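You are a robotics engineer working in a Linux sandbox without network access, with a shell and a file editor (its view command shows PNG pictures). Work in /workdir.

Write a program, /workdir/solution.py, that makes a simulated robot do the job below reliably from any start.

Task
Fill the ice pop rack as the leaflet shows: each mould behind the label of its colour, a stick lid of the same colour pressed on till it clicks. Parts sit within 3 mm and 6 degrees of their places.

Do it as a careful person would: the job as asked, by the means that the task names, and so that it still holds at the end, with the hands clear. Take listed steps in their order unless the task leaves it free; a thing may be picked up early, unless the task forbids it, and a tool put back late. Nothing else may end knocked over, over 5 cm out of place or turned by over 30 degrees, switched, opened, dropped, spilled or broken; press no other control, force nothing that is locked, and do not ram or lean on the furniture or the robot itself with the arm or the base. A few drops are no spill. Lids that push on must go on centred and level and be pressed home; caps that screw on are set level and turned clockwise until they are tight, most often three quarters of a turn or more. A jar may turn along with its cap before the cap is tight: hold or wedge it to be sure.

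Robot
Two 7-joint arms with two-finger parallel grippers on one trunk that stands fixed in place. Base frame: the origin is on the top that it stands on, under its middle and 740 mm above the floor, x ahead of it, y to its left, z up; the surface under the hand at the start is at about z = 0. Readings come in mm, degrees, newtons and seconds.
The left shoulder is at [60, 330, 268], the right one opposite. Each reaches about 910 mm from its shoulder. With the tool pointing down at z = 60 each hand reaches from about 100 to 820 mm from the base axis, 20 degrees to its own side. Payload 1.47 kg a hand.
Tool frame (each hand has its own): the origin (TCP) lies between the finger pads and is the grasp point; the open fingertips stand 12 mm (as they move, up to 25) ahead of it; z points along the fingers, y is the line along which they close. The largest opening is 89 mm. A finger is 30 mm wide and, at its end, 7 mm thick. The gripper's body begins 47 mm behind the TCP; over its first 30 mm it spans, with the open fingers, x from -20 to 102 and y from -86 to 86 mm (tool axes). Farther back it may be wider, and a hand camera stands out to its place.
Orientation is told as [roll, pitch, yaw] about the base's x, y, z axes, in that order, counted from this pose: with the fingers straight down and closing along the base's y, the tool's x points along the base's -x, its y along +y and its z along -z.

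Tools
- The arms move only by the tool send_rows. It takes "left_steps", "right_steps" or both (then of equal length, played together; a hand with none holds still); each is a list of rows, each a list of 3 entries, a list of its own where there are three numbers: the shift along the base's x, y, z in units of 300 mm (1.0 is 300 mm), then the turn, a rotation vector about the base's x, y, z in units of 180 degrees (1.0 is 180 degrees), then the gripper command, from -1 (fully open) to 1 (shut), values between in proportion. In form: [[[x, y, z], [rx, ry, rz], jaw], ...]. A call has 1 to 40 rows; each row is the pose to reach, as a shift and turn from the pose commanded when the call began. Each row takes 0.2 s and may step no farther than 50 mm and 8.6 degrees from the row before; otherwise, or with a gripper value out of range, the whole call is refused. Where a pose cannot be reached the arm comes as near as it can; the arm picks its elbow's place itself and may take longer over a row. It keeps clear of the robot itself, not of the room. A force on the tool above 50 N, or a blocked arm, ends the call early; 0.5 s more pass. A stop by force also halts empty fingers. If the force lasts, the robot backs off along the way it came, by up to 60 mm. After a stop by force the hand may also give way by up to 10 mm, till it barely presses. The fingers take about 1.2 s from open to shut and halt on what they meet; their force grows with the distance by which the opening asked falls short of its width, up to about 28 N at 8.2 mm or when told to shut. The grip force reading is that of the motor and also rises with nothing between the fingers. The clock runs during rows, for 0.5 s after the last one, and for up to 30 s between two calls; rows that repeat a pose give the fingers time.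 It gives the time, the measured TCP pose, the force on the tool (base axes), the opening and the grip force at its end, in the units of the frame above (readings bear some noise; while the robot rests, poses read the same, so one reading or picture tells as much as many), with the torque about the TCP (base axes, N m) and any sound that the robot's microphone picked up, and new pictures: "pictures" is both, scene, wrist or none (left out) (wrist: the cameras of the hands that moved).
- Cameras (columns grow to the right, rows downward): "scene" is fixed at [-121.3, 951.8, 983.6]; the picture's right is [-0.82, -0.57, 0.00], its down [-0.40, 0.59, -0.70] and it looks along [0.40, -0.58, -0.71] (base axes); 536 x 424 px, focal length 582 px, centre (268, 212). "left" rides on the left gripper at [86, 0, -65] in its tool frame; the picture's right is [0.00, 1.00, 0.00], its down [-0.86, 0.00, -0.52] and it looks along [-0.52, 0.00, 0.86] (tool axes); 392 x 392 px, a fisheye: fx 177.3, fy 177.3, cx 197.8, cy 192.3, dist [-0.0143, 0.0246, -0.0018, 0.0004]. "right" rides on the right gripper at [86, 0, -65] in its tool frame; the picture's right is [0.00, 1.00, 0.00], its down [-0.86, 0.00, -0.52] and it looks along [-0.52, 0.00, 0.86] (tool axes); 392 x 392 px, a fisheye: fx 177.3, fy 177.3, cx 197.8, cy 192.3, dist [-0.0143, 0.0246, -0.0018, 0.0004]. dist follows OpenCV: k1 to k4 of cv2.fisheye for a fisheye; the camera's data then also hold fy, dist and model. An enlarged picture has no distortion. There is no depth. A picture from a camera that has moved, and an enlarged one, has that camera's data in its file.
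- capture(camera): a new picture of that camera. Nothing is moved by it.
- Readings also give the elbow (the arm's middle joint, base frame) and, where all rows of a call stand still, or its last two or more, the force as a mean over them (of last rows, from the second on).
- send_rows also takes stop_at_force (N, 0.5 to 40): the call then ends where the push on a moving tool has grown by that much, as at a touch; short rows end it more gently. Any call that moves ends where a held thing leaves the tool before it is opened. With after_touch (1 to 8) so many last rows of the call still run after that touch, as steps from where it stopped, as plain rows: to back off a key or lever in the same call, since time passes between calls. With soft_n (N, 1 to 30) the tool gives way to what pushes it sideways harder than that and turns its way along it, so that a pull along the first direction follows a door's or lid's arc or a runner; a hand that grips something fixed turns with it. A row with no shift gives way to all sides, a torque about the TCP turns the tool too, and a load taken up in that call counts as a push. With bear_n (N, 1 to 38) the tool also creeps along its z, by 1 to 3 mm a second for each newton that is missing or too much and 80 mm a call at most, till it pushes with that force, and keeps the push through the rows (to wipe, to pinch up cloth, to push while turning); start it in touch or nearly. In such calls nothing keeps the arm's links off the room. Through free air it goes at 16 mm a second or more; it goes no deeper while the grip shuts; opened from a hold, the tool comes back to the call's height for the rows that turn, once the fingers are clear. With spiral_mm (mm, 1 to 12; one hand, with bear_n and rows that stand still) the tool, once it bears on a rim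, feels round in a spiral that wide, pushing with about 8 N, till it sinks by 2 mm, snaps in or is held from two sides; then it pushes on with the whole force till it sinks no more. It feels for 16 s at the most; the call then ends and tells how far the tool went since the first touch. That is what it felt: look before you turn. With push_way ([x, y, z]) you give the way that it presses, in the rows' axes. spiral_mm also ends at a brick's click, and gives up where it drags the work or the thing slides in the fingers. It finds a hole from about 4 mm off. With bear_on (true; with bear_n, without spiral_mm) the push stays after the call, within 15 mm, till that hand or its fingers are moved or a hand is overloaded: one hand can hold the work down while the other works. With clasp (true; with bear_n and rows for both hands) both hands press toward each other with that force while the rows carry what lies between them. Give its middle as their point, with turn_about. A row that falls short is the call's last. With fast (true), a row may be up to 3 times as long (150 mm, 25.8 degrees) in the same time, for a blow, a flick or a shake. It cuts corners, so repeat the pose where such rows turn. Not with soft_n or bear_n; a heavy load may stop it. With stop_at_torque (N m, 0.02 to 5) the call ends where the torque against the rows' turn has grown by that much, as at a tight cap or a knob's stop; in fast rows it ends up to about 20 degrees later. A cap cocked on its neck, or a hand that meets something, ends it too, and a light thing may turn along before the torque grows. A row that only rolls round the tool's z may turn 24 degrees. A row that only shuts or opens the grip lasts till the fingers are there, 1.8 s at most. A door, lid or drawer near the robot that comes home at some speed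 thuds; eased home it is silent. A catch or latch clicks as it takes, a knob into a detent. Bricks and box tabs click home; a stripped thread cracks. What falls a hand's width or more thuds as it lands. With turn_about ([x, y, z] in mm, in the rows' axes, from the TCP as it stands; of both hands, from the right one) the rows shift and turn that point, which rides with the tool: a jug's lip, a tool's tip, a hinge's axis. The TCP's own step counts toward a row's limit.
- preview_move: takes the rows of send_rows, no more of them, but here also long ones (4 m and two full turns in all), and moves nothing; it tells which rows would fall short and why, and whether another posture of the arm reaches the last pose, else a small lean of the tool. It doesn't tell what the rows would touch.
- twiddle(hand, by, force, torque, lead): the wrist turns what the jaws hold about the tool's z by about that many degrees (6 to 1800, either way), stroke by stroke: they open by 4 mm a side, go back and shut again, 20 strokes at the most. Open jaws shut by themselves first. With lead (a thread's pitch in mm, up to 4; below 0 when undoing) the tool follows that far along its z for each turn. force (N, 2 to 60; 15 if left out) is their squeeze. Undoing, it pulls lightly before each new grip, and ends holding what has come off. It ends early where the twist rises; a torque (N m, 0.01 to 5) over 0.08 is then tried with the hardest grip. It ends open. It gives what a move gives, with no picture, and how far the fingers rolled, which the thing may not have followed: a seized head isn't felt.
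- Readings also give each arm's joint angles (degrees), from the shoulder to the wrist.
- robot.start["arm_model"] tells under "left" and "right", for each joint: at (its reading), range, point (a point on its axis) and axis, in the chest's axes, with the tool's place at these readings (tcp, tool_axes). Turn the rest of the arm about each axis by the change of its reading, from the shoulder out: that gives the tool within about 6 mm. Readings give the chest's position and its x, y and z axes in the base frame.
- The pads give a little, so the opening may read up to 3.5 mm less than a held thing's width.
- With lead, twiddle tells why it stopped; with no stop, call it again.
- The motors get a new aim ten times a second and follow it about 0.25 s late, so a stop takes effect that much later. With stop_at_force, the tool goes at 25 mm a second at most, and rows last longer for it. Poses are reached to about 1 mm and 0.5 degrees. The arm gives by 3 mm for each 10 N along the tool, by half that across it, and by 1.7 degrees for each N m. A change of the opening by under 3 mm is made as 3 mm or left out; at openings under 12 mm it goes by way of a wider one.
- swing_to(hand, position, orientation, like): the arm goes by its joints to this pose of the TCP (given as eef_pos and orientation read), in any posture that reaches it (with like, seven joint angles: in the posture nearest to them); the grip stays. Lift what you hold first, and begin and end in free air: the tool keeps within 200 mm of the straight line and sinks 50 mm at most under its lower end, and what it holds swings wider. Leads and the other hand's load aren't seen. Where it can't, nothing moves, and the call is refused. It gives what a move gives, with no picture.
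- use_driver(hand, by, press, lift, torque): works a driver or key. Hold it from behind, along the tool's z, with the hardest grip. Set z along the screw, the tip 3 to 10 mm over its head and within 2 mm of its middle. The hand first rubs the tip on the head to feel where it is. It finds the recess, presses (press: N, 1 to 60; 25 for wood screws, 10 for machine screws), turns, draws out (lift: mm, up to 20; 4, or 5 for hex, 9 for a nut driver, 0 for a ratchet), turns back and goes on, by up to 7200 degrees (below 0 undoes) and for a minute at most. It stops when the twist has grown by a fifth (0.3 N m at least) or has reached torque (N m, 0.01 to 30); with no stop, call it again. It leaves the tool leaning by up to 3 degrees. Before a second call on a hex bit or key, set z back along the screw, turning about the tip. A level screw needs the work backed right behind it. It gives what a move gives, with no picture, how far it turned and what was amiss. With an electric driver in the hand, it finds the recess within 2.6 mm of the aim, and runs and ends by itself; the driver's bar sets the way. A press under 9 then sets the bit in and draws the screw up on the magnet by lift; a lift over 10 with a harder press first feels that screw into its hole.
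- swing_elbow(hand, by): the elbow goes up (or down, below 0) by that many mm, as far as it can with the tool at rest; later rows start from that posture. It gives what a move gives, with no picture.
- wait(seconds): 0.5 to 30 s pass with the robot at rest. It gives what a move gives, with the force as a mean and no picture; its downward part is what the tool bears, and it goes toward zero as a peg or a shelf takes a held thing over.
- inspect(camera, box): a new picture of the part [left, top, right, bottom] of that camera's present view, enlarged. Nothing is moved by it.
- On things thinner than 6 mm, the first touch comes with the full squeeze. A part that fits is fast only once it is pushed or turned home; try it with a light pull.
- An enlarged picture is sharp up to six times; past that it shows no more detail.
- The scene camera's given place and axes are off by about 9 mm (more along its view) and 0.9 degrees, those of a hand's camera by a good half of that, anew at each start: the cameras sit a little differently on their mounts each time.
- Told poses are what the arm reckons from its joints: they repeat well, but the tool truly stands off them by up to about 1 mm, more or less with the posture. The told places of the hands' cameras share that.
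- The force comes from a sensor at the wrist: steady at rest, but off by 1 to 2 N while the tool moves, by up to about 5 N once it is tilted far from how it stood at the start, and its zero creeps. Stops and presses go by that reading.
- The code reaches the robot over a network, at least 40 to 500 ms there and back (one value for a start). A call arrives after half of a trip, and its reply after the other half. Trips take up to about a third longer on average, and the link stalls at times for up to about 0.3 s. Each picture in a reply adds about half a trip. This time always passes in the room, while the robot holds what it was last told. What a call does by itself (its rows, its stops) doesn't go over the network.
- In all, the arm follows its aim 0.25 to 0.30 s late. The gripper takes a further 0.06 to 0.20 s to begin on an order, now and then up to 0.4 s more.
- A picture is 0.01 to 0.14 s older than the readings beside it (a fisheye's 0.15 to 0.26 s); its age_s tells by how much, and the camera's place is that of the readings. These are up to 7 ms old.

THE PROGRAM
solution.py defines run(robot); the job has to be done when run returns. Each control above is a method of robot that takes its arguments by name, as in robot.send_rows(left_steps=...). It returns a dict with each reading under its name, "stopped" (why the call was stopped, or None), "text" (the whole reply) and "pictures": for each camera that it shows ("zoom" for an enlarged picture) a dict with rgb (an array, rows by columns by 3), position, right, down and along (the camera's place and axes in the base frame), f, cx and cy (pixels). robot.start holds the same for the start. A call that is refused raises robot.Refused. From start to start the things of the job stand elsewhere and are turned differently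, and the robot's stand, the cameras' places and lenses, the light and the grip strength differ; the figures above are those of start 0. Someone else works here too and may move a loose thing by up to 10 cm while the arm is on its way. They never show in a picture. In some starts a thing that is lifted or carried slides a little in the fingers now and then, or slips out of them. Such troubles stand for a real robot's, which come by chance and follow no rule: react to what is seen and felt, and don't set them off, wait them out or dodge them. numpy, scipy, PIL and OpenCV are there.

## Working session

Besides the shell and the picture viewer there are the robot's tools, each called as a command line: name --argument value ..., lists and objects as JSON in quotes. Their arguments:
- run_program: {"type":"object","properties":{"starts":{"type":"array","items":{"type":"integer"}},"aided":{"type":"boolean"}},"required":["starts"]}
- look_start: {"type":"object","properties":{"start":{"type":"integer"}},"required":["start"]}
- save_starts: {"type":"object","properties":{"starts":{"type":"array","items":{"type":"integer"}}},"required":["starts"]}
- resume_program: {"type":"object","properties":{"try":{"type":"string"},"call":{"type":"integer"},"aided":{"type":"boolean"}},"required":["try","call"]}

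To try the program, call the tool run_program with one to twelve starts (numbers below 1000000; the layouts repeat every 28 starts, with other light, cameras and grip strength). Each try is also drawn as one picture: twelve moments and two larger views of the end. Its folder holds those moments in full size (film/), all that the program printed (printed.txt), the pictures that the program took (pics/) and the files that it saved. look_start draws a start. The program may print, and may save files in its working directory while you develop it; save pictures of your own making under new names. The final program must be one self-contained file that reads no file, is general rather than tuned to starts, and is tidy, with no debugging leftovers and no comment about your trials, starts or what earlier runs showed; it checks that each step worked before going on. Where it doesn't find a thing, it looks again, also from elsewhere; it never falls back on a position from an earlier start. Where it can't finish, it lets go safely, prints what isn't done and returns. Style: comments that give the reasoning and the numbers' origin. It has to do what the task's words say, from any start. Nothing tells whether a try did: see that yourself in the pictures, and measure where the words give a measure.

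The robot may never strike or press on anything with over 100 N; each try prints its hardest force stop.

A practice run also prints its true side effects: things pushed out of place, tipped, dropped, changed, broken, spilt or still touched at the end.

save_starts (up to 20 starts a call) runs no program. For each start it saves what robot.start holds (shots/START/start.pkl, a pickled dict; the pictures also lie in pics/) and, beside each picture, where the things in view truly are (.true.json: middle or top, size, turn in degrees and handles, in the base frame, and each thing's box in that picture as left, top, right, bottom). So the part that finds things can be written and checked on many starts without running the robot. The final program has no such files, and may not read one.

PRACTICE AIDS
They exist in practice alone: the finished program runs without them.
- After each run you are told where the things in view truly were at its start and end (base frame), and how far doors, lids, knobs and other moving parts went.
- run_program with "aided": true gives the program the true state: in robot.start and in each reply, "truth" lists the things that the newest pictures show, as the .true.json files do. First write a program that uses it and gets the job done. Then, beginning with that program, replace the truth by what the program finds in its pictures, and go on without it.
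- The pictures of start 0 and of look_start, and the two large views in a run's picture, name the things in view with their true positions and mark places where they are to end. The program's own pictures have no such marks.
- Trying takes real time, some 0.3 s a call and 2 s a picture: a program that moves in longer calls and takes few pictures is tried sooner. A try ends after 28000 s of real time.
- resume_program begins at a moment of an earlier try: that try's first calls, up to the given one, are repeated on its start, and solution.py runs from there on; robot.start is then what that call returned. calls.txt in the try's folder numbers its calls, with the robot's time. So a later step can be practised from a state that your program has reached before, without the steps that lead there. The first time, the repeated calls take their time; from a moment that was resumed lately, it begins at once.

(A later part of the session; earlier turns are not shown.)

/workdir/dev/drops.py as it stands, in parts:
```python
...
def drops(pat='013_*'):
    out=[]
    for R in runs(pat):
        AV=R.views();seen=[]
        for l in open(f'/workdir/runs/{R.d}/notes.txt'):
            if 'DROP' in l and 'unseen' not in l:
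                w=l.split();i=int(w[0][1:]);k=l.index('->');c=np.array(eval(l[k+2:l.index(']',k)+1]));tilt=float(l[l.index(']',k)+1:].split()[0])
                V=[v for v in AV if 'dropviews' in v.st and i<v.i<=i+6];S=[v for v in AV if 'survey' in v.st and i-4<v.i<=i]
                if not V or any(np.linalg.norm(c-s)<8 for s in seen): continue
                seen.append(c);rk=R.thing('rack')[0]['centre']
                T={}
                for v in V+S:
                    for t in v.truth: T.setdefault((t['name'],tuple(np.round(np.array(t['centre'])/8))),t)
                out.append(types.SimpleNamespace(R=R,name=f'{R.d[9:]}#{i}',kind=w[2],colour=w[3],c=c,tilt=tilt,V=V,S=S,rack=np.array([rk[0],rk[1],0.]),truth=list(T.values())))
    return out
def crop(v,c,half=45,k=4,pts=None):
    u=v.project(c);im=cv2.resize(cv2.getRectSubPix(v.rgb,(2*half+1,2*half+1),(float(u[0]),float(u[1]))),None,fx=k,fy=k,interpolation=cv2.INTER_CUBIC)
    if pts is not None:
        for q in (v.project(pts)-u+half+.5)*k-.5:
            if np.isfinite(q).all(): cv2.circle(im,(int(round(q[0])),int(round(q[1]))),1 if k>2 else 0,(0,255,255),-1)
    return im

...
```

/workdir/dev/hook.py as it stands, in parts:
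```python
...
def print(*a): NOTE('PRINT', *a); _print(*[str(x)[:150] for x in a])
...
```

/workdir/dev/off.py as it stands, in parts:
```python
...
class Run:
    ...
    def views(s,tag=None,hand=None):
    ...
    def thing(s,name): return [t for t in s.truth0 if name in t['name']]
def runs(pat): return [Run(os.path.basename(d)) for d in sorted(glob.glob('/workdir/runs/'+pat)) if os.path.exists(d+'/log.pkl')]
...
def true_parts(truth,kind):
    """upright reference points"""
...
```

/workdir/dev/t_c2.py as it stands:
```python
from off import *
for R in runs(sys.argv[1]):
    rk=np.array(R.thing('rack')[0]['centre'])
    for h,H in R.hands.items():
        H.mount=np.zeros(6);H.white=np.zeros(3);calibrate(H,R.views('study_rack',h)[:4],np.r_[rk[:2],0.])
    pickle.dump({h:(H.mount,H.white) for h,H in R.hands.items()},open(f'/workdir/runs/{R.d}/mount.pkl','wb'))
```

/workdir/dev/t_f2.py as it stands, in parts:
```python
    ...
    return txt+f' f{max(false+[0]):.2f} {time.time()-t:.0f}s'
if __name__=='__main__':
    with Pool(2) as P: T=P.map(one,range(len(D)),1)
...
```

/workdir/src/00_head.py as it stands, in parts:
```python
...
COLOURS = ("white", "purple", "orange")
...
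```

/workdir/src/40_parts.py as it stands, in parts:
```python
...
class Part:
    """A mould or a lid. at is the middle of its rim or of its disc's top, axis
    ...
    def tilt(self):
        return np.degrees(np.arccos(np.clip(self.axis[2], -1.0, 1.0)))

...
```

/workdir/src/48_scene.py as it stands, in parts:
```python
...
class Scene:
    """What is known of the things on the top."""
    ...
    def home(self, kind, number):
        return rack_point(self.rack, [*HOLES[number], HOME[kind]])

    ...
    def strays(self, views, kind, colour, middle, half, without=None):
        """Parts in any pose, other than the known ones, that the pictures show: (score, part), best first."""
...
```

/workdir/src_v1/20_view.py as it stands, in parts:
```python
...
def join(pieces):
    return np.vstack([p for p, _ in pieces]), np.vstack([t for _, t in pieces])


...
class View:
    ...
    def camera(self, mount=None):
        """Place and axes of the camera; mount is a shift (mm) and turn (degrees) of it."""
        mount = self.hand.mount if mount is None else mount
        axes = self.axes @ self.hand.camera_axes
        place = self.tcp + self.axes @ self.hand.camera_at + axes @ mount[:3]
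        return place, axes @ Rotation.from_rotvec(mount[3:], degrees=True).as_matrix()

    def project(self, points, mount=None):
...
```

run_program --starts '[30,31,32,34,35,37]' --aided true

```text
start 30: the program ran to its end; ended at 3070 s after 1186 calls; force stops 0; side effects: none; picture: runs/019_start30/film.png
truly, at the start (base frame, mm): white ice pop mould middle [424.0, 280.0, 34.0], turned -107.0 degrees; white ice pop mould middle [217.0, 347.0, 34.0], turned -6.0 degrees; purple ice pop mould middle [279.0, 187.0, 34.0], turned -86.0 degrees; purple ice pop mould middle [361.0, 170.0, 34.0], turned -112.0 degrees; orange ice pop mould middle [189.0, 236.0, 34.0], turned -54.0 degrees; orange ice pop mould middle [287.0, 384.0, 34.0], turned -120.0 degrees; white stick lid middle [243.0, -313.0, 51.0], turned -93.0 degrees; white stick lid middle [324.0, -187.0, 51.0], turned -93.0 degrees; purple stick lid middle [318.0, -317.0, 51.0], turned -93.0 degrees; purple stick lid middle [246.0, -248.0, 51.0], turned -93.0 degrees; orange stick lid middle [249.0, -183.0, 51.0], turned -93.0 degrees; orange stick lid middle [321.0, -252.0, 51.0], turned -93.0 degrees; stick drainer middle [283.0, -250.0, 27.0], turned -93.0 degrees; ice pop rack middle [310.0, 0.0, 25.0], turned -90.0 degrees; leaflet middle [673.0, 8.0, 133.0], turned -100.0 degrees
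truly, at the end (base frame, mm): white ice pop mould middle [348.0, 78.0, 43.0], turned -103.0 degrees; white ice pop mould middle [270.0, 78.0, 43.0], turned -74.0 degrees; purple ice pop mould middle [271.0, 0.0, 43.0], turned -89.0 degrees; purple ice pop mould middle [348.0, 0.0, 43.0], turned -117.0 degrees; orange ice pop mould middle [270.0, -78.0, 43.0], turned 137.0 degrees; white stick lid middle [270.0, 78.0, 74.0], turned -90.0 degrees; white stick lid middle [348.0, 78.0, 74.0], turned -89.0 degrees; purple stick lid middle [362.0, -245.0, 41.0], turned -92.0 degrees; purple stick lid middle [271.0, 0.0, 74.0], turned -90.0 degrees; orange stick lid middle [349.0, -78.0, 74.0], turned 90.0 degrees; orange stick lid middle [270.0, -78.0, 74.0], turned -90.0 degrees; stick drainer middle [282.0, -250.0, 27.0], turned -93.0 degrees
the left hand stopped: INJECTED the held thing left the tool; trying again
the left hand stopped: INJECTED the held thing left the tool; trying again
the right hand stopped: stopped in row 5 (right hand): the force on the tool changed by as much as was asked; the commanded pose now lies on the row's
the right hand stopped: INJECTED the held thing left the tool; trying again
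the fingers are 0.0 mm apart and don't hold the orange lid; trying again
the fingers are 0.0 mm apart and don't hold the orange lid; trying again
the fingers are 0.0 mm apart and don't hold the orange lid; trying again
the right hand stopped: INJECTED the held thing left the tool; trying again
the fingers are 0.0 mm apart and don't hold the purple lid; trying again
the fingers are 0.0 mm apart and don't hold the purple lid; trying again
the fingers are 0.0 mm apart and don't hold the purple lid; trying again
the purple lid is no longer where it was; trying again
the fingers are 0.0 mm apart and don't hold the purple lid; trying again
the fingers are 0.0 mm apart and don't hold the purple lid; trying again
the fingers are 0.0 mm apart and don't hold the purple lid; trying again
the fingers are 0.0 mm apart and don't hold the purple lid; trying again
the fingers are 0.0 mm apart and don't hold the purple lid; trying again
the orange lid is no longer where it was; trying again
the fingers are 0.0 mm apart and don't hold the purple lid; trying again
the purple lid is no longer where it was; trying again
the fingers are 0.0 mm apart and don't hold the purple lid; trying again
the fingers are 0.0 mm apart and don't hold the purple lid; trying again
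the fingers are 0.0 mm apart and don't hold the purple lid; trying again
the fingers are 0.0 mm apart and don't hold the purple lid; trying again
the fingers are 0.0 mm apart and don't hold the purple lid; trying again
the fingers are 0.0 mm apart and don't hold the purple lid; trying again
the fingers are 0.0 mm apart and don't hold the purple lid; trying again
the fingers are 0.0 mm apart and don't hold the purple lid; trying again
the fingers are 0.0 mm apart and don't hold the purple lid; trying again
the fingers are 0.0 mm apart and don't hold the purple lid; trying again
the fingers are 0.0 mm apart and don't hold the purple lid; trying again
not done: the lid in the back row's middle hole

start 31: the program ran to its end; ended at 1614 s after 595 calls; force stops 0; side effects: none; picture: runs/019_start31/film.png
truly, at the start (base frame, mm): white ice pop mould middle [490.0, 369.0, 34.0], turned -125.0 degrees; white ice pop mould middle [175.0, 395.0, 34.0], turned -122.0 degrees; purple ice pop mould middle [171.0, 240.0, 34.0], turned -125.0 degrees; purple ice pop mould middle [443.0, 235.0, 34.0], turned -102.0 degrees; orange ice pop mould middle [391.0, 305.0, 34.0], turned -84.0 degrees; orange ice pop mould middle [300.0, 478.0, 34.0], turned -144.0 degrees; white stick lid middle [161.0, -208.0, 51.0], turned -101.0 degrees; white stick lid middle [261.0, -95.0, 51.0], turned -101.0 degrees; purple stick lid middle [235.0, -222.0, 51.0], turned -101.0 degrees; purple stick lid middle [174.0, -144.0, 51.0], turned -101.0 degrees; orange stick lid middle [187.0, -80.0, 51.0], turned -101.0 degrees; orange stick lid middle [248.0, -159.0, 51.0], turned -101.0 degrees; stick drainer middle [211.0, -151.0, 27.0], turned -101.0 degrees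; ice pop rack middle [310.0, 100.0, 25.0], turned -90.0 degrees; leaflet middle [696.0, 89.0, 133.0], turned -88.0 degrees
truly, at the end (base frame, mm): white ice pop mould middle [348.0, 178.0, 43.0], turned 95.0 degrees; white ice pop mould middle [271.0, 178.0, 43.0], turned 146.0 degrees; purple ice pop mould middle [271.0, 100.0, 43.0], turned -172.0 degrees; purple ice pop mould middle [348.0, 99.0, 43.0], turned -105.0 degrees; orange ice pop mould middle [349.0, 22.0, 43.0], turned -21.0 degrees; orange ice pop mould middle [271.0, 22.0, 43.0], turned -139.0 degrees; white stick lid middle [271.0, 178.0, 74.0], turned -90.0 degrees; white stick lid middle [348.0, 178.0, 74.0], turned -90.0 degrees; purple stick lid middle [271.0, 100.0, 74.0], turned -90.0 degrees; purple stick lid middle [348.0, 99.0, 74.0], turned -90.0 degrees; orange stick lid middle [349.0, 22.0, 74.0], turned -90.0 degrees; orange stick lid middle [271.0, 22.0, 74.0], turned -90.0 degrees; stick drainer middle [209.0, -153.0, 27.0], turned -101.0 degrees
the left hand stopped: INJECTED the held thing left the tool; trying again
the left hand stopped: INJECTED the held thing left the tool; trying again
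the right hand stopped: INJECTED the held thing left the tool; trying again
the right hand stopped: INJECTED the held thing left the tool; trying again
the right hand stopped: INJECTED the held thing left the tool; trying again
the right hand stopped: fell short; trying again
the right hand stopped: fell short; trying again
all done: six moulds are in place with their lids clicked on

start 32: the program ran to its end; ended at 1491 s after 568 calls; force stops 0; side effects: none; picture: runs/019_start32/film.png
truly, at the start (base frame, mm): white ice pop mould middle [412.0, 365.0, 34.0], turned -86.0 degrees; white ice pop mould middle [215.0, 355.0, 34.0], turned -3.0 degrees; purple ice pop mould middle [287.0, 265.0, 34.0], turned -81.0 degrees; purple ice pop mould middle [412.0, 285.0, 34.0], turned -52.0 degrees; orange ice pop mould middle [301.0, 334.0, 34.0], turned -87.0 degrees; orange ice pop mould middle [415.0, 470.0, 34.0], turned -123.0 degrees; white stick lid middle [194.0, -271.0, 51.0], turned -86.0 degrees; white stick lid middle [258.0, -135.0, 51.0], turned -86.0 degrees; purple stick lid middle [268.0, -265.0, 51.0], turned -86.0 degrees; purple stick lid middle [188.0, -206.0, 51.0], turned -86.0 degrees; orange stick lid middle [183.0, -141.0, 51.0], turned -86.0 degrees; orange stick lid middle [263.0, -200.0, 51.0], turned -86.0 degrees; ice pop rack middle [310.0, 100.0, 25.0], turned -90.0 degrees; leaflet middle [612.0, 23.0, 133.0], turned -88.0 degrees; stick drainer middle [226.0, -203.0, 27.0], turned -86.0 degrees
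truly, at the end (base frame, mm): white ice pop mould middle [348.0, 178.0, 43.0], turned -87.0 degrees; white ice pop mould middle [270.0, 178.0, 43.0], turned -77.0 degrees; purple ice pop mould middle [271.0, 100.0, 43.0], turned -77.0 degrees; purple ice pop mould middle [349.0, 100.0, 43.0], turned -48.0 degrees; orange ice pop mould middle [271.0, 22.0, 43.0], turned -83.0 degrees; orange ice pop mould middle [349.0, 22.0, 43.0], turned 149.0 degrees; white stick lid middle [270.0, 178.0, 74.0], turned -90.0 degrees; white stick lid middle [348.0, 178.0, 74.0], turned -91.0 degrees; purple stick lid middle [349.0, 100.0, 74.0], turned -91.0 degrees; purple stick lid middle [271.0, 100.0, 74.0], turned -90.0 degrees; orange stick lid middle [271.0, 22.0, 74.0], turned -90.0 degrees; orange stick lid middle [349.0, 22.0, 74.0], turned -90.0 degrees; stick drainer middle [223.0, -203.0, 27.0], turned -85.0 degrees
the left hand stopped: INJECTED the held thing left the tool; trying again
the left hand stopped: INJECTED the held thing left the tool; trying again
the right hand stopped: INJECTED the held thing left the tool; trying again
the right hand stopped: INJECTED the held thing left the tool; trying again
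the right hand stopped: INJECTED the held thing left the tool; trying again
all done: six moulds are in place with their lids clicked on

start 34: the program ran to its end; ended at 3018 s after 1206 calls; force stops 0; side effects: none; picture: runs/019_start34/film.png
truly, at the start (base frame, mm): white ice pop mould middle [458.0, 226.0, 34.0], turned 20.0 degrees; white ice pop mould middle [268.0, 353.0, 34.0], turned -94.0 degrees; purple ice pop mould middle [186.0, 52.0, 34.0], turned -105.0 degrees; purple ice pop mould middle [308.0, 139.0, 34.0], turned -115.0 degrees; orange ice pop mould middle [244.0, 239.0, 34.0], turned -134.0 degrees; orange ice pop mould middle [366.0, 268.0, 34.0], turned -113.0 degrees; white stick lid middle [300.0, -379.0, 51.0], turned -101.0 degrees; white stick lid middle [399.0, -266.0, 51.0], turned -101.0 degrees; purple stick lid middle [374.0, -394.0, 51.0], turned -101.0 degrees; purple stick lid middle [313.0, -315.0, 51.0], turned -101.0 degrees; orange stick lid middle [326.0, -251.0, 51.0], turned -101.0 degrees; orange stick lid middle [386.0, -330.0, 51.0], turned -101.0 degrees; leaflet middle [605.0, -61.0, 133.0], turned -75.0 degrees; stick drainer middle [350.0, -323.0, 27.0], turned -101.0 degrees; ice pop rack middle [310.0, -50.0, 25.0], turned -90.0 degrees
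truly, at the end (base frame, mm): white ice pop mould middle [349.0, 28.0, 43.0], turned 61.0 degrees; white ice pop mould middle [272.0, 28.0, 43.0], turned -77.0 degrees; purple ice pop mould middle [272.0, -50.0, 43.0], turned -171.0 degrees; purple ice pop mould middle [349.0, -51.0, 43.0], turned -109.0 degrees; orange ice pop mould middle [271.0, -127.0, 43.0], turned 74.0 degrees; orange ice pop mould middle [348.0, -127.0, 43.0], turned -107.0 degrees; white stick lid middle [272.0, 28.0, 74.0], turned -90.0 degrees; white stick lid middle [349.0, 28.0, 74.0], turned -90.0 degrees; purple stick lid middle [349.0, -51.0, 74.0], turned 90.0 degrees; purple stick lid middle [272.0, -50.0, 74.0], turned -90.0 degrees; orange stick lid middle [348.0, -128.0, 74.0], turned -90.0 degrees; orange stick lid middle [379.0, -198.0, 20.0], turned 73.0 degrees; stick drainer middle [352.0, -323.0, 27.0], turned -101.0 degrees
20 (left hand): the held thing left the tool; the commanded pose is now the measured one; trying again
the fingers are 24.0 mm apart and don't hold the orange mould; trying again
the right hand stopped: INJECTED the held thing left the tool; trying again
the fingers are 0.0 mm apart and don't hold the orange lid; trying again
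the fingers are 0.0 mm apart and don't hold the orange lid; trying again
the fingers are 0.0 mm apart and don't hold the orange lid; trying again
the right hand stopped: INJECTED the held thing left the tool; trying again
the fingers are 20.0 mm apart and don't hold the purple lid; trying again
the fingers are 0.0 mm apart and don't hold the orange lid; trying again
the fingers are 0.0 mm apart and don't hold the orange lid; trying again
the fingers are 0.0 mm apart and don't hold the orange lid; trying again
the fingers are 0.0 mm apart and don't hold the orange lid; trying again
the fingers are 0.0 mm apart and don't hold the orange lid; trying again
the fingers are 0.0 mm apart and don't hold the orange lid; trying again
the fingers are 0.0 mm apart and don't hold the orange lid; trying again
the fingers are 0.0 mm apart and don't hold the orange lid; trying again
the fingers are 0.0 mm apart and don't hold the orange lid; trying again
the fingers are 0.0 mm apart and don't hold the orange lid; trying again
the fingers are 0.0 mm apart and don't hold the orange lid; trying again
the fingers are 0.0 mm apart and don't hold the orange lid; trying again
the right hand stopped: INJECTED the held thing left the tool; trying again
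the fingers are 0.0 mm apart and don't hold the orange lid; trying again
the fingers are 0.0 mm apart and don't hold the orange lid; trying again
the fingers are 0.0 mm apart and don't hold the orange lid; trying again
the fingers are 0.0 mm apart and don't hold the orange lid; trying again
the fingers are 0.0 mm apart and don't hold the orange lid; trying again
the fingers are 0.0 mm apart and don't hold the orange lid; trying again
the fingers are 0.0 mm apart and don't hold the orange lid; trying again
the fingers are 0.0 mm apart and don't hold the orange lid; trying again
the fingers are 0.0 mm apart and don't hold the orange lid; trying again
the fingers are 0.0 mm apart and don't hold the orange lid; trying again
the fingers are 0.0 mm apart and don't hold the orange lid; trying again
the fingers are 0.0 mm apart and don't hold the orange lid; trying again
not done: the lid in the front row's right hole

start 35: the program ran to its end; ended at 2488 s after 826 calls; force stops 0; side effects: none; picture: runs/019_start35/film.png
truly, at the start (base frame, mm): white ice pop mould middle [353.0, 283.0, 34.0], turned -86.0 degrees; white ice pop mould middle [282.0, 393.0, 34.0], turned -94.0 degrees; purple ice pop mould middle [205.0, 208.0, 34.0], turned -112.0 degrees; purple ice pop mould middle [279.0, 178.0, 34.0], turned -78.0 degrees; orange ice pop mould middle [199.0, 289.0, 34.0], turned -80.0 degrees; orange ice pop mould middle [442.0, 362.0, 34.0], turned -80.0 degrees; white stick lid middle [386.0, -366.0, 51.0], turned -76.0 degrees; white stick lid middle [426.0, -221.0, 51.0], turned -76.0 degrees; purple stick lid middle [459.0, -347.0, 51.0], turned -76.0 degrees; purple stick lid middle [370.0, -303.0, 51.0], turned -76.0 degrees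; orange stick lid middle [354.0, -240.0, 51.0], turned -76.0 degrees; orange stick lid middle [442.0, -284.0, 51.0], turned -76.0 degrees; leaflet middle [528.0, 95.0, 133.0], turned -89.0 degrees; stick drainer middle [406.0, -294.0, 27.0], turned -76.0 degrees; ice pop rack middle [310.0, 0.0, 25.0], turned -90.0 degrees
truly, at the end (base frame, mm): white ice pop mould middle [348.0, 78.0, 43.0], turned -92.0 degrees; white ice pop mould middle [271.0, 79.0, 43.0], turned -97.0 degrees; purple ice pop mould middle [271.0, 0.0, 43.0], turned 78.0 degrees; purple ice pop mould middle [349.0, 0.0, 43.0], turned -76.0 degrees; orange ice pop mould middle [271.0, -78.0, 43.0], turned -87.0 degrees; orange ice pop mould middle [349.0, -78.0, 43.0], turned -78.0 degrees; white stick lid middle [271.0, 79.0, 74.0], turned 90.0 degrees; white stick lid middle [348.0, 78.0, 74.0], turned -89.0 degrees; purple stick lid middle [271.0, 0.0, 74.0], turned 90.0 degrees; purple stick lid middle [349.0, 0.0, 74.0], turned -90.0 degrees; orange stick lid middle [349.0, -78.0, 74.0], turned -90.0 degrees; orange stick lid middle [271.0, -78.0, 74.0], turned -89.0 degrees; stick drainer middle [406.0, -294.0, 27.0], turned -75.0 degrees
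the left hand stopped: INJECTED the held thing left the tool; trying again
the left hand stopped: INJECTED the held thing left the tool; trying again
the right hand stopped: INJECTED the held thing left the tool; trying again
the right hand stopped: stopped in row 2 (right hand): the force on the tool changed by as much as was asked; the commanded pose now lies on the row's
the right hand stopped: stopped in row 4 (right hand): the force on the tool changed by as much as was asked; the commanded pose now lies on the row's
the right hand stopped: stopped in row 4 (right hand): the force on the tool changed by as much as was asked; the commanded pose now lies on the row's
the right hand stopped: INJECTED the held thing left the tool; trying again
the right hand stopped: INJECTED the held thing left the tool; trying again
the right hand stopped: stopped in row 7 (right hand): the force on the tool changed by as much as was asked; the commanded pose now lies on the row's
the right hand stopped: stopped in row 9 (right hand): the force on the tool changed by as much as was asked; the commanded pose now lies on the row's
all done: six moulds are in place with their lids clicked on

start 37: the program ran to its end; ended at 4558 s after 1156 calls; force stops 0; side effects: none; picture: runs/019_start37/film.png
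truly, at the start (base frame, mm): white ice pop mould middle [488.0, 283.0, 34.0], turned -86.0 degrees; white ice pop mould middle [187.0, 400.0, 34.0], turned -71.0 degrees; purple ice pop mould middle [219.0, 265.0, 34.0], turned -103.0 degrees; purple ice pop mould middle [418.0, 292.0, 34.0], turned -103.0 degrees; orange ice pop mould middle [391.0, 384.0, 34.0], turned -55.0 degrees; orange ice pop mould middle [290.0, 434.0, 34.0], turned -70.0 degrees; white stick lid middle [325.0, -244.0, 51.0], turned -81.0 degrees; white stick lid middle [379.0, -103.0, 51.0], turned -81.0 degrees; purple stick lid middle [399.0, -232.0, 51.0], turned -81.0 degrees; purple stick lid middle [315.0, -179.0, 51.0], turned -81.0 degrees; orange stick lid middle [305.0, -115.0, 51.0], turned -81.0 degrees; orange stick lid middle [389.0, -168.0, 51.0], turned -81.0 degrees; stick drainer middle [352.0, -174.0, 27.0], turned -81.0 degrees; ice pop rack middle [310.0, 100.0, 25.0], turned -90.0 degrees; leaflet middle [627.0, 120.0, 133.0], turned -90.0 degrees
truly, at the end (base frame, mm): white ice pop mould middle [348.0, 178.0, 43.0], turned -127.0 degrees; white ice pop mould middle [272.0, 179.0, 43.0], turned 176.0 degrees; purple ice pop mould middle [270.0, 99.0, 43.0], turned -155.0 degrees; purple ice pop mould middle [349.0, 100.0, 43.0], turned -118.0 degrees; orange ice pop mould middle [349.0, 22.0, 43.0], turned -54.0 degrees; orange ice pop mould middle [271.0, 22.0, 43.0], turned -45.0 degrees; white stick lid middle [348.0, 178.0, 74.0], turned -90.0 degrees; white stick lid middle [399.0, -219.0, 21.0], turned 32.0 degrees; purple stick lid middle [349.0, 100.0, 74.0], turned -90.0 degrees; purple stick lid middle [270.0, 99.0, 74.0], turned -90.0 degrees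; orange stick lid middle [349.0, 22.0, 74.0], turned -90.0 degrees; orange stick lid middle [271.0, 22.0, 74.0], turned -90.0 degrees; stick drainer middle [351.0, -174.0, 27.0], turned -81.0 degrees
the left hand stopped: INJECTED the held thing left the tool; trying again
the left hand stopped: INJECTED the held thing left the tool; trying again
the right hand stopped: INJECTED the held thing left the tool; trying again
the right hand stopped: INJECTED the held thing left the tool; trying again
the right hand stopped: INJECTED the held thing left the tool; trying again
the right hand stopped: stopped in row 28 (right hand): the held thing left the tool; the commanded pose is now the measured one; trying again
no loose white lid is to be seen
the white lid is no longer where it was; trying again
the white lid is no longer where it was; trying again
the fingers are 0.0 mm apart and don't hold the white lid; trying again
the white lid is no longer where it was; trying again
no loose white lid is to be seen
not done: the lid in the front row's left hole
```

```bash
cd /workdir && for s in 30 34; do echo == $s; grep -E "measured the \w+ lid|grasp the \w+ lid| gap |PRINT| lay " runs/019_start$s/notes.txt | sed -E 's/ +/ /g; s/PRINT the (fingers are|right hand stopped:)/!/; s/ the//' | awk '/lid/{f=1} f' | cut -c1-75 | head -42 | paste - - ; done
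```

```text
== 30
#303 grasp orange lid [ 320.5 -251.7 85.9 -93. 0. ]	#306 gap 6.8
#310 ! INJECTED held thing left the tool; trying again	#332 measured orange lid [271.4 -79.4 71.3] [-0.38 0.3 -0.88] 0.47
#338 measured orange lid [349. -77.3 71.5] [ 0.32 -0.2 -0.93] 0.5	#345 measured orange lid [347.3 -76.4 73.4] [ 0.34 -0.17 -0.93] 0.48
#347 grasp orange lid [338. -71.7 117.8 -26.8 45. ]	#351 gap 0.0
#351 ! 0.0 mm apart and don't hold orange lid; trying again	#368 measured orange lid [348.1 -75.1 75.4] [ 0.34 -0.22 -0.92] 0.5
#370 grasp orange lid [338.3 -70.8 118.4 -47.6 55. ]	#373 gap 0.0
#373 ! 0.0 mm apart and don't hold orange lid; trying again	#390 measured orange lid [350.5 -78.1 71.6] [-0.2 0.35 -0.91] 0.51
#392 grasp orange lid [ 355.7 -87.3 114.6 -240.2 55. ]	#396 gap 0.0
#396 ! 0.0 mm apart and don't hold orange lid; trying again	#410 grasp orange lid [ 247.7 -183.4 85.9 -90. 0. ]
#413 gap 7.2	#433 grasp purple lid [ 316.9 -316.4 85.9 -96. 0. ]
#436 gap 7.2	#440 ! INJECTED held thing left the tool; trying again
#462 measured purple lid [348.2 2.5 71. ] [ 0.38 -0.11 -0.92] 0.49	#468 measured purple lid [271.7 1.5 71.6] [-0.23 -0.4 -0.89] 0.49
#480 measured purple lid [271.5 0.4 70.2] [-0.28 -0.32 -0.9 ] 0.48	#486 measured purple lid [348.6 1.8 71.3] [ 0.35 -0.25 -0.9 ] 0.51
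#494 measured purple lid [348.2 -0.4 71.8] [ 0.36 0.14 -0.92] 0.51	#496 grasp purple lid [338.4 -4.3 116.1 21.9 45. ]
#500 gap 0.0	#500 ! 0.0 mm apart and don't hold purple lid; trying again
#518 measured purple lid [349.4 1.7 71.9] [-0.29 0.35 -0.89] 0.49	#520 grasp purple lid [ 357.5 -7.9 114. -230. 55. ]
#523 gap 0.0	#523 ! 0.0 mm apart and don't hold purple lid; trying again
#542 measured purple lid [350. 0.5 73.8] [ 0.38 0.11 -0.92] 0.53	#544 grasp purple lid [338.9 -2.7 118.5 196. -40. ]
#547 gap 0.0	#547 ! 0.0 mm apart and don't hold purple lid; trying again
#564 grasp purple lid [ 244.9 -247.2 87.3 -99. -5. ]	#567 gap 7.2
#568 lay [ 360.5 -475.5 40.9 -142.1 55. ] [-0.68 -0.53 0.5 ]	#580 measured purple lid [ 380. -459.8 22.6] [-0.73 -0.57 0.39] 0.54
== 34
#314 grasp orange lid [ 386.4 -329.9 85.9 -102. 0. ]	#317 gap 6.8
#321 ! INJECTED held thing left the tool; trying again	#343 measured orange lid [ 270.7 -126.5 74. ] [ 0.3 -0.25 -0.92] 0.52
#350 measured orange lid [ 271.7 -126.8 70.6] [-0.38 -0.28 -0.88] 0.49	#352 grasp orange lid [ 285.3 -116.8 115.1 -143.5 20. ]
#355 gap 0.0	#355 ! 0.0 mm apart and don't hold orange lid; trying again
#372 measured orange lid [ 272.5 -125.7 73.5] [-0.24 -0.36 -0.9 ] 0.5	#374 grasp orange lid [ 279.3 -115.7 111.5 -124.2 20. ]
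#377 gap 0.0	#377 ! 0.0 mm apart and don't hold orange lid; trying again
#394 measured orange lid [ 270.8 -126.9 71.9] [ 0.33 -0.23 -0.92] 0.52	#396 grasp orange lid [ 262.2 -121. 114.9 -34.4 55. ]
#399 gap 0.0	#399 ! 0.0 mm apart and don't hold orange lid; trying again
#413 grasp orange lid [ 325.1 -251.5 85.9 -102. 0. ]	#416 gap 7.2
#436 grasp purple lid [ 373.4 -393.2 85.9 -105. 0. ]	#439 gap 7.2
#443 ! INJECTED held thing left the tool; trying again	#477 measured purple lid [ 333.1 -613.2 19.5] [-0.52 0.81 0.27] 0.51
#484 measured purple lid [ 333.2 -613.4 20.4] [-0.5 0.77 0.4 ] 0.49	#486 grasp purple lid [ 316.2 -587.2 35.7 -237.1 55. ]
#489 gap 18.8	#495 ! 20.0 mm apart and don't hold purple lid; trying again
#515 measured purple lid [ 333. -615.4 22. ] [-0.49 0.78 0.39] 0.5	#517 grasp purple lid [ 316.9 -589.6 38.1 -238. 45. ]
#520 gap 18.4	#538 measured purple lid [347.7 -59.5 88.3] [0.04 0.76 0.65] 0.64
#540 grasp purple lid [349.2 -34.1 111.9 -93.3 -40. ]	#543 gap 18.0
#559 measured purple lid [348.8 -49.9 83.1] [ 0. -0. 1.] 0.63	#561 grasp purple lid [ 348.8 -49.9 110.9 -180. 0. ]
#564 gap 7.2	#581 grasp white lid [ 399.1 -267.5 85.9 -102. 0. ]
#584 gap 7.2	#605 measured orange lid [ 271.1 -125.8 70.7] [-0.21 -0.16 -0.97] 0.51
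#607 grasp orange lid [ 280.6 -125.7 115.8 -83.2 55. ]	#610 gap 0.0
#610 ! 0.0 mm apart and don't hold orange lid; trying again	#628 measured orange lid [ 273.5 -126. 71.6] [-0.19 -0.23 -0.95] 0.5
```

```bash
cd /workdir && f(){ grep -E "measured the \w+ (lid|mould)|grasp the \w+ lid| gap |PRINT| lay " runs/019_start$1/notes.txt | sed -E 's/ +/ /g; s/PRINT the (fingers are|right hand stopped:)/!/; s/ the//; s/; trying again//; s/stopped in row//; s/ \(right hand\)//;s/measured/m/' | awk -v a=$2 -v b=$3 '{n=substr($1,2)+0} n>=a&&n<=b' | cut -c1-62 | paste - - - ; }; echo 37; grep -n "left the tool" runs/019_start37/notes.txt | grep PRINT | cut -c1-60; f 37 480 720; echo 35; f 35 280 830 | head -24
```

```text
37
32:#46 PRINT the left hand stopped: INJECTED the held thing 
82:#167 PRINT the left hand stopped: INJECTED the held thing
121:#263 PRINT the right hand stopped: INJECTED the held thi
175:#375 PRINT the right hand stopped: INJECTED the held thi
194:#435 PRINT the right hand stopped: INJECTED the held thi
205:#477 PRINT the right hand stopped: stopped in row 28 (ri
#556 m white lid [270.3 176.8 70.2] [-0.32 0.25 -0.91] 0.42	#568 m white lid [272.4 178.7 72. ] [ 0.33 0.21 -0.92] 0.42	#583 m white lid [272.1 177. 70.1] [ 0.02 0.2 -0.98] 0.38
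#598 PRINT no loose white lid is to be seen	#637 m white lid [271.8 178.1 72.8] [ 0.33 0.25 -0.91] 0.44	#675 m white lid [271.7 180.5 77.9] [ 0.04 0.5 -0.87] 0.4
#687 m white lid [274. 179.2 72. ] [-0.18 -0.41 -0.9 ] 0.4	#702 m white lid [272.3 177.6 70.3] [ 0.34 0.21 -0.91] 0.42	
35
#280 grasp purple lid [ 369.3 -302.7 85.9 -78. 0. ]	#283 gap 7.2	#301 grasp white lid [ 385.5 -366.1 85.9 -84. 0. ]
#304 gap 7.2	#308 ! INJECTED held thing left the tool	#330 m white lid [ 479.6 -142.6 21.6] [-0.84 -0.28 -0.46] 0.47
#342 m white lid [ 479.8 -143.1 22.3] [-0.85 -0.25 -0.46] 0.46	#356 m white lid [270.9 76.7 73.5] [-0.32 0.34 -0.89] 0.4	#362 m white lid [349.6 77.8 75.2] [ 0.39 0.2 -0.9 ] 0.45
#368 m white lid [311.6 -3.4 65.5] [ 0.65 -0.75 0.09] 0.28	#388 m white lid [ 480.3 -143.5 22.3] [-0.84 -0.27 -0.47] 0.45	#401 m white lid [271.6 78.7 70.7] [ 0.19 0.39 -0.9 ] 0.38
#469 m white lid [ 480.1 -142.7 21. ] [-0.85 -0.25 -0.47] 0.46	#471 grasp white lid [ 504. -135.6 43. -163.6 40. ]	#473 !  2: force on the tool changed by as much as was asked; 
#490 m white lid [ 479.9 -142.1 21.3] [-0.84 -0.27 -0.46] 0.63	#492 grasp white lid [ 504.8 -134.2 43.9 -162.5 30. ]	#494 !  4: force on the tool changed by as much as was asked; 
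#511 m white lid [ 479.7 -141.9 23.6] [-0.85 -0.25 -0.46] 0.61	#513 grasp white lid [ 506.2 -134.2 46.5 -163.7 20. ]	#515 !  4: force on the tool changed by as much as was asked; 
#529 grasp white lid [ 425.8 -221.9 85.9 -78. 0. ]	#532 gap 7.2	#553 grasp orange lid [ 441.7 -283.8 85.9 -78. 0. ]
#556 gap 7.2	#559 ! INJECTED held thing left the tool	#581 m orange lid [ 441.8 -284.1 56.6] [0. 0. 1.] 0.7
#588 m orange lid [ 441.9 -283.6 57.6] [0. 0. 1.] 0.68	#590 grasp orange lid [ 441.9 -283.6 85.4 -75. 0. ]	#593 gap 6.8
#613 grasp purple lid [ 457.6 -346.2 85.9 -81. 0. ]	#616 gap 6.8	#620 ! INJECTED held thing left the tool
#642 m purple lid [ 268.4 -181.2 19.3] [-0.74 -0.54 -0.4 ] 0.6	#649 m purple lid [ 268.7 -180.7 20.2] [-0.73 -0.54 -0.43] 0.6	#651 grasp purple lid [ 292.4 -163.3 42.6 -143.6 10. ]
#654 gap 12.0	#655 lay [ 239.5 -490.6 34.7 -303.1 -39.5] [0.5 0.77 0.41]	#667 m purple lid [ 254.6 -460.3 19.8] [0.31 0.87 0.39] 0.54
#669 grasp purple lid [ 265.1 -431.2 35.3 -289.8 50. ]	#673 gap 18.4	#689 m purple lid [2.71e+02 2.00e-01 8.28e+01] [0. 0. 1.] 0.63
#691 grasp purple lid [ 2.710e+02 2.000e-01 1.107e+02 -1.500e+	#695 gap 7.2	#715 m white lid [ 479.7 -142.5 22. ] [-0.85 -0.28 -0.45] 0.64
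#717 grasp white lid [ 509.4 -131.1 45.9 -176.8 50. ]	#719 !  7: force on the tool changed by as much as was asked; 	#736 m white lid [ 479. -141.7 22. ] [-0.85 -0.27 -0.44] 0.6
#738 grasp white lid [ 508.7 -132.2 45.2 -162.2 55. ]	#740 !  9: force on the tool changed by as much as was asked; 	#757 m white lid [ 479.5 -142.6 20.8] [-0.85 -0.25 -0.45] 0.59
#759 grasp white lid [ 510.7 -134.8 45.4 -148.4 45. ]	#762 gap 12.0	#763 lay [ 238.2 -492.3 32.5 -303.1 -6.9] [0.5 0.77 0.41]
#776 m white lid [ 259.7 -464.9 23.1] [0.51 0.77 0.38] 0.67	#778 grasp white lid [ 276.3 -439.9 39.3 -303.6 40. ]	#782 gap 18.4
#800 m white lid [271.7 76.9 83.9] [0. 0. 1.] 0.56	#802 grasp white lid [271.7 76.9 111.8 12. 0. ]	#806 gap 6.8
#826 PRINT all done: six moulds are in place withir lids click		
```

```bash
cd /workdir/dev && sed -n 194,206p ../runs/019_start37/notes.txt | sed -E 's/ +/ /g' | cut -c1-110; cat > t_x.py <<'E'
from drops import *
ims=[]
for d,c in (('019_start37',[399,-219,21]),('019_start30',[362,-245,41]),('019_start34',[379,-198,20])):
    R=Run(d);c=np.array(c,float);V=[v for v in R.views('look_round') if v.i>480]
    V=[v for v in V if np.linalg.norm(v.project(c)-196)<130]
    V.sort(key=lambda v:np.linalg.norm(v.camera()[0]-c));K=[]
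    for v in V:
        if all(np.linalg.norm(v.camera()[0]-k.camera()[0])>60 for k in K): K.append(v)
    ims.append(np.hstack(([crop(v,c,55,2) for v in K[:4]]+[np.zeros((222,222,3),np.uint8)]*4)[:4]))
    print(d,[t for v in K for t in v.truth if np.linalg.norm(t['centre']-c)<8][:1])
cv2.imwrite('v.png',np.vstack(ims)[...,::-1])
E
python3 t_c2.py '019_*' | tail -1; python3 t_x.py | cut -c1-200
```

```text
#435 PRINT the right hand stopped: INJECTED the held thing left the tool; trying again
#445 rack [309.2, 100.3, -0.3] [0.73 0.76 0.78]
#451 strays lid white [354. -38.] [(np.float64(0.38), [275.0, 62.0, 65.0], 87), (np.float64(0.35), [388.0, 81.
#457 strays lid white [ 370. -100.] [(np.float64(0.46), [525.0, -201.0, 36.0], 54), (np.float64(0.31), [321.0,
#463 strays lid white [ 527. -202.] [(np.float64(0.67), [538.0, -205.0, 25.0], 75)]
#463 measured the white lid [ 537.8 -205.1 25. ] [-0.97 -0.02 0.26] 0.67
#470 strays lid white [ 540. -205.] [(np.float64(0.71), [537.0, -204.0, 22.0], 70)]
#470 measured the white lid [ 537.4 -204.5 22.1] [-0.94 -0.03 0.34] 0.71
#472 grasp the white lid [ 507. -205.4 37.2 -178.3 40. ]
#475 gap 7.1
#477 t=1188.1 ['_move', 'go'] stopped in row 28 (right hand): the held thing left the tool; the comm 
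#477 PRINT the right hand stopped: stopped in row 28 (right hand): the held thing left the tool; the commanded
#487 rack [309.1, 100.1, -0.3] [0.81 0.74 0.73]
019_start37 [{'name': 'white stick lid', 'centre': [399.0, -219.0, 21.0], 'size': [47.0, 47.0, 87.0], 'yaw': 32.0, 'tilt': 70, 'foot_top_z': [-20.0, 61.0]}]
019_start30 [{'name': 'purple stick lid', 'centre': [362.0, -245.0, 41.0], 'size': [47.0, 47.0, 87.0], 'yaw': -92.0, 'tilt': 155, 'foot_top_z': [-9.0, 91.0]}]
019_start34 [{'name': 'orange stick lid', 'centre': [379.0, -198.0, 20.0], 'size': [47.0, 47.0, 87.0], 'yaw': 73.0, 'tilt': 67, 'foot_top_z': [-23.0, 62.0]}]
```

View /workdir/dev/v.png

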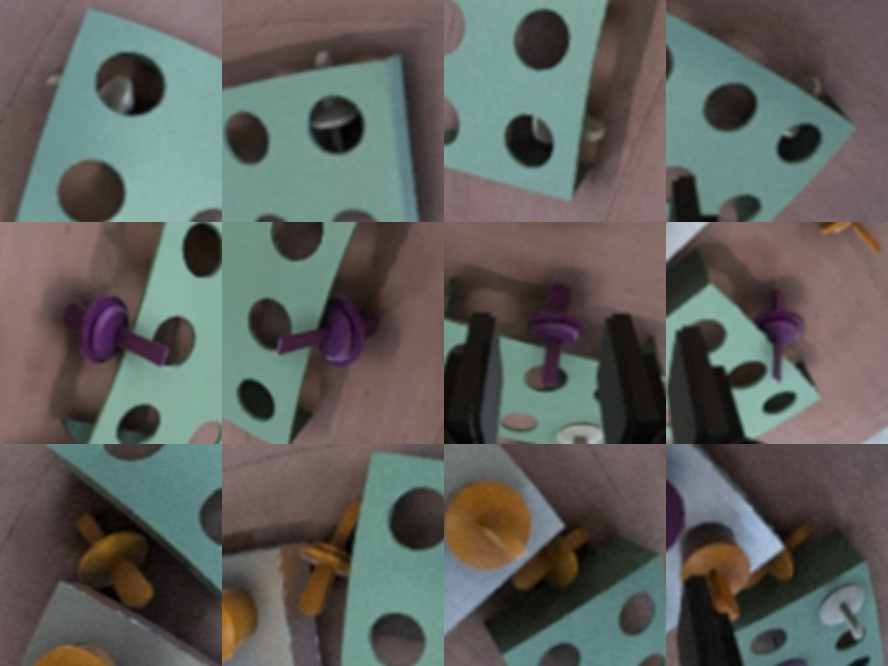

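```bash
cd /workdir/dev && cat > t_f4.py <<'E'
# replays the searches for lids of logged runs; labels hypotheses by the truth
from drops import *
import re,off
from multiprocessing import Pool
off.NOTE=lambda *a:None
def cases(pats):
    out=[]
    for pat in pats:
      for R in runs(pat):
        AV=R.views();seen=set();dr=R.thing('drainer')[0];rk=R.thing('rack')[0]['centre'];ng=0
        for l in open(f'/workdir/runs/{R.d}/notes.txt'):
            m=re.match(r'#(\d+) strays lid (\w+) \[(.*?)\]',l)
            if not m: continue
            i=int(m[1]);spot=np.array(m[3].split(),float);V=[v for v in AV if 'look_round' in v.st and i-6<v.i<=i]
            close='measure' in V[-1].st;T={}
            for v in [v for v in AV if i-14<v.i<=i and v.st[:1] and 'look_round' in v.st]:
                for t in v.truth:
                    T={k:u for k,u in T.items() if not(u['name']==t['name'] and np.linalg.norm(np.subtract(u['centre'],t['centre']))<12)};T[len(T),v.i,tuple(t['centre'])]=t
            T=list(T.values());half=42 if close else 150
            def normal(t): return t['tilt']<3 and (t['centre'][2]<52 or abs(t['centre'][2]-74)<0.6)
            real=[t for t in T if m[2] in t['name'] and 'lid' in t['name'] and not normal(t)]
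            inside=[t for t in real if (abs(t['centre'][:2]-spot)<half-8).all()]
            key=(m[2],close,tuple(np.round(np.array(inside[0]['centre'])/10)) if inside else 0,tuple(np.round(spot/60)) if not(close and inside) else 0)
            if key in seen or (not inside and not close and np.linalg.norm(spot-rk[:2])>220): continue
            seen.add(key)
            out.append(types.SimpleNamespace(R=R,name=f'{R.d[9:]}#{i}',colour=m[2],V=V,spot=spot,half=half,T=T,real=real,inside=inside,known=[t for t in T if normal(t)],rack=np.array([rk[0],rk[1],0.]),dr=dr))
    for d in drops():
        if d.kind=='lid':
            real=[t for t in d.truth if d.colour in t['name'] and 'lid' in t['name'] and (t['tilt']>3 or np.linalg.norm(t['centre']-d.c)<6)]
            out.append(types.SimpleNamespace(R=d.R,name=d.name,colour=d.colour,V=d.V,spot=d.c[:2]+[3,-2],half=42,real=real,inside=[t for t in real if np.linalg.norm(t['centre']-d.c)<6],known=[t for t in d.truth if t['tilt']<3 and np.linalg.norm(t['centre']-d.c)>6],rack=d.rack,dr=d.R.thing('drainer')[0]))
    return out
def scene_of(d):
    S=Scene(list(d.R.hands.values()));S.rack=d.rack;S.labels=list(COLOURS)
    S.drainer=[((*d.dr['centre'][:2],d.dr['yaw']),np.array([100,72.]),54)]
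    S.drainer_holes=np.array([a[:2] for c,a,t in true_parts(d.R.truth0,'lid')])
    for k in('mould','lid'):
        for c,a,t in true_parts(d.known,k):
            n=[n for n in range(6) if np.linalg.norm(S.home(k,n)-a)<4]
            if n: S.placed[k].add(n[0])
            elif all(np.linalg.norm(a-p.at)>3 for p in S.loose): S.loose.append(Part(k,c,a))
    return S
def centre(p): return p.at-p.axis*7.8
def one(k):
    d=D[k];F=scene_of(d).strays(d.V,'lid',d.colour,d.spot,d.half)
    hit=[max([(s,np.linalg.norm(centre(p)-t['centre']),abs(p.tilt()-t['tilt'])) for s,p in F if np.linalg.norm(centre(p)-t['centre'])<12]+[(0,0,0)]) for t in d.inside]
    false=max([(s,np.round(p.at).astype(int).tolist(),round(p.tilt())) for s,p in F if all(np.linalg.norm(centre(p)-t['centre'])>30 for t in d.real)]+[(0,0,0)])
    return hit,false
D=cases(os.environ.get('PAT','015_*,019_*').split(','))
if __name__=='__main__':
    if len(sys.argv)>1: D=[d for d in D if d.name in sys.argv[1:] or sys.argv[1]=='c' and d.half==42 or sys.argv[1]=='w' and d.half>42]
    t=time.time()
    with Pool(2) as P: T=P.map(one,range(len(D)),1)
    for half in (42,150):
        H=[(h,d,t) for (hs,f),d in zip(T,D) if d.half==half for h,t in zip(hs,d.inside)];Fs=sorted([(f,d.name) for (h,f),d in zip(T,D) if d.half==half],reverse=True)
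        if not Fs: continue
        if H:
            print(half,'real',len(H),'pct 10/25/50/75',np.percentile([h[0] for h,_,_ in H],[10,25,50,75]).round(2),'err',np.percentile([h[1:] for h,_,_ in H],90,0).round(1))
            print(' low:',' '.join(f"{d.name}{d.colour[0]}z{u['centre'][2]:.0f}t{u['tilt']}={h[0]:.2f}" for h,d,u in sorted(H,key=lambda a:a[0][0])[:12]))
        print(' false:',' '.join(f'{n}z{f[1][2]}t{f[2]}={f[0]:.2f}' for f,n in Fs[:12] if f[0]))
    print(len(D),'cases',round(time.time()-t0 if 0 else 0))
E
time python3 t_f4.py c
```

```text
Shell command timed out.
Tool interaction exceeded 880.0 seconds.
```

```bash

```

```text
(no output)
```

```bash
free -m; ps aux --sort=-rss | head -5 | cut -c1-150; ls -la /workdir/runs/019_*/log.pkl | awk '{print $5/1e6,$9}'
```

```text
               total        used        free      shared  buff/cache   available
Mem:            3984         269        3810          13          56        3715
Swap:              0           0           0
USER       PID %CPU %MEM    VSZ   RSS TTY      STAT START   TIME COMMAND
root         1  0.4  0.3  67316 13020 ?        S<Ll Dec29   2:08 /process_api --firecracker-init --addr 0.0.0.0:2024 --max-ws-buffer-size 32768 --bloc
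agent     5225  0.0  0.1   5392  4268 ?        Ss   01:27   0:00 bash /dev/fd/3
agent     5240  0.0  0.1   7112  4220 ?        R    01:27   0:00 ps aux --sort=-rss
162.698 /workdir/runs/019_start30/log.pkl
79.9018 /workdir/runs/019_start31/log.pkl
78.8529 /workdir/runs/019_start32/log.pkl
162.35 /workdir/runs/019_start34/log.pkl
118.307 /workdir/runs/019_start35/log.pkl
201.339 /workdir/runs/019_start37/log.pkl
```

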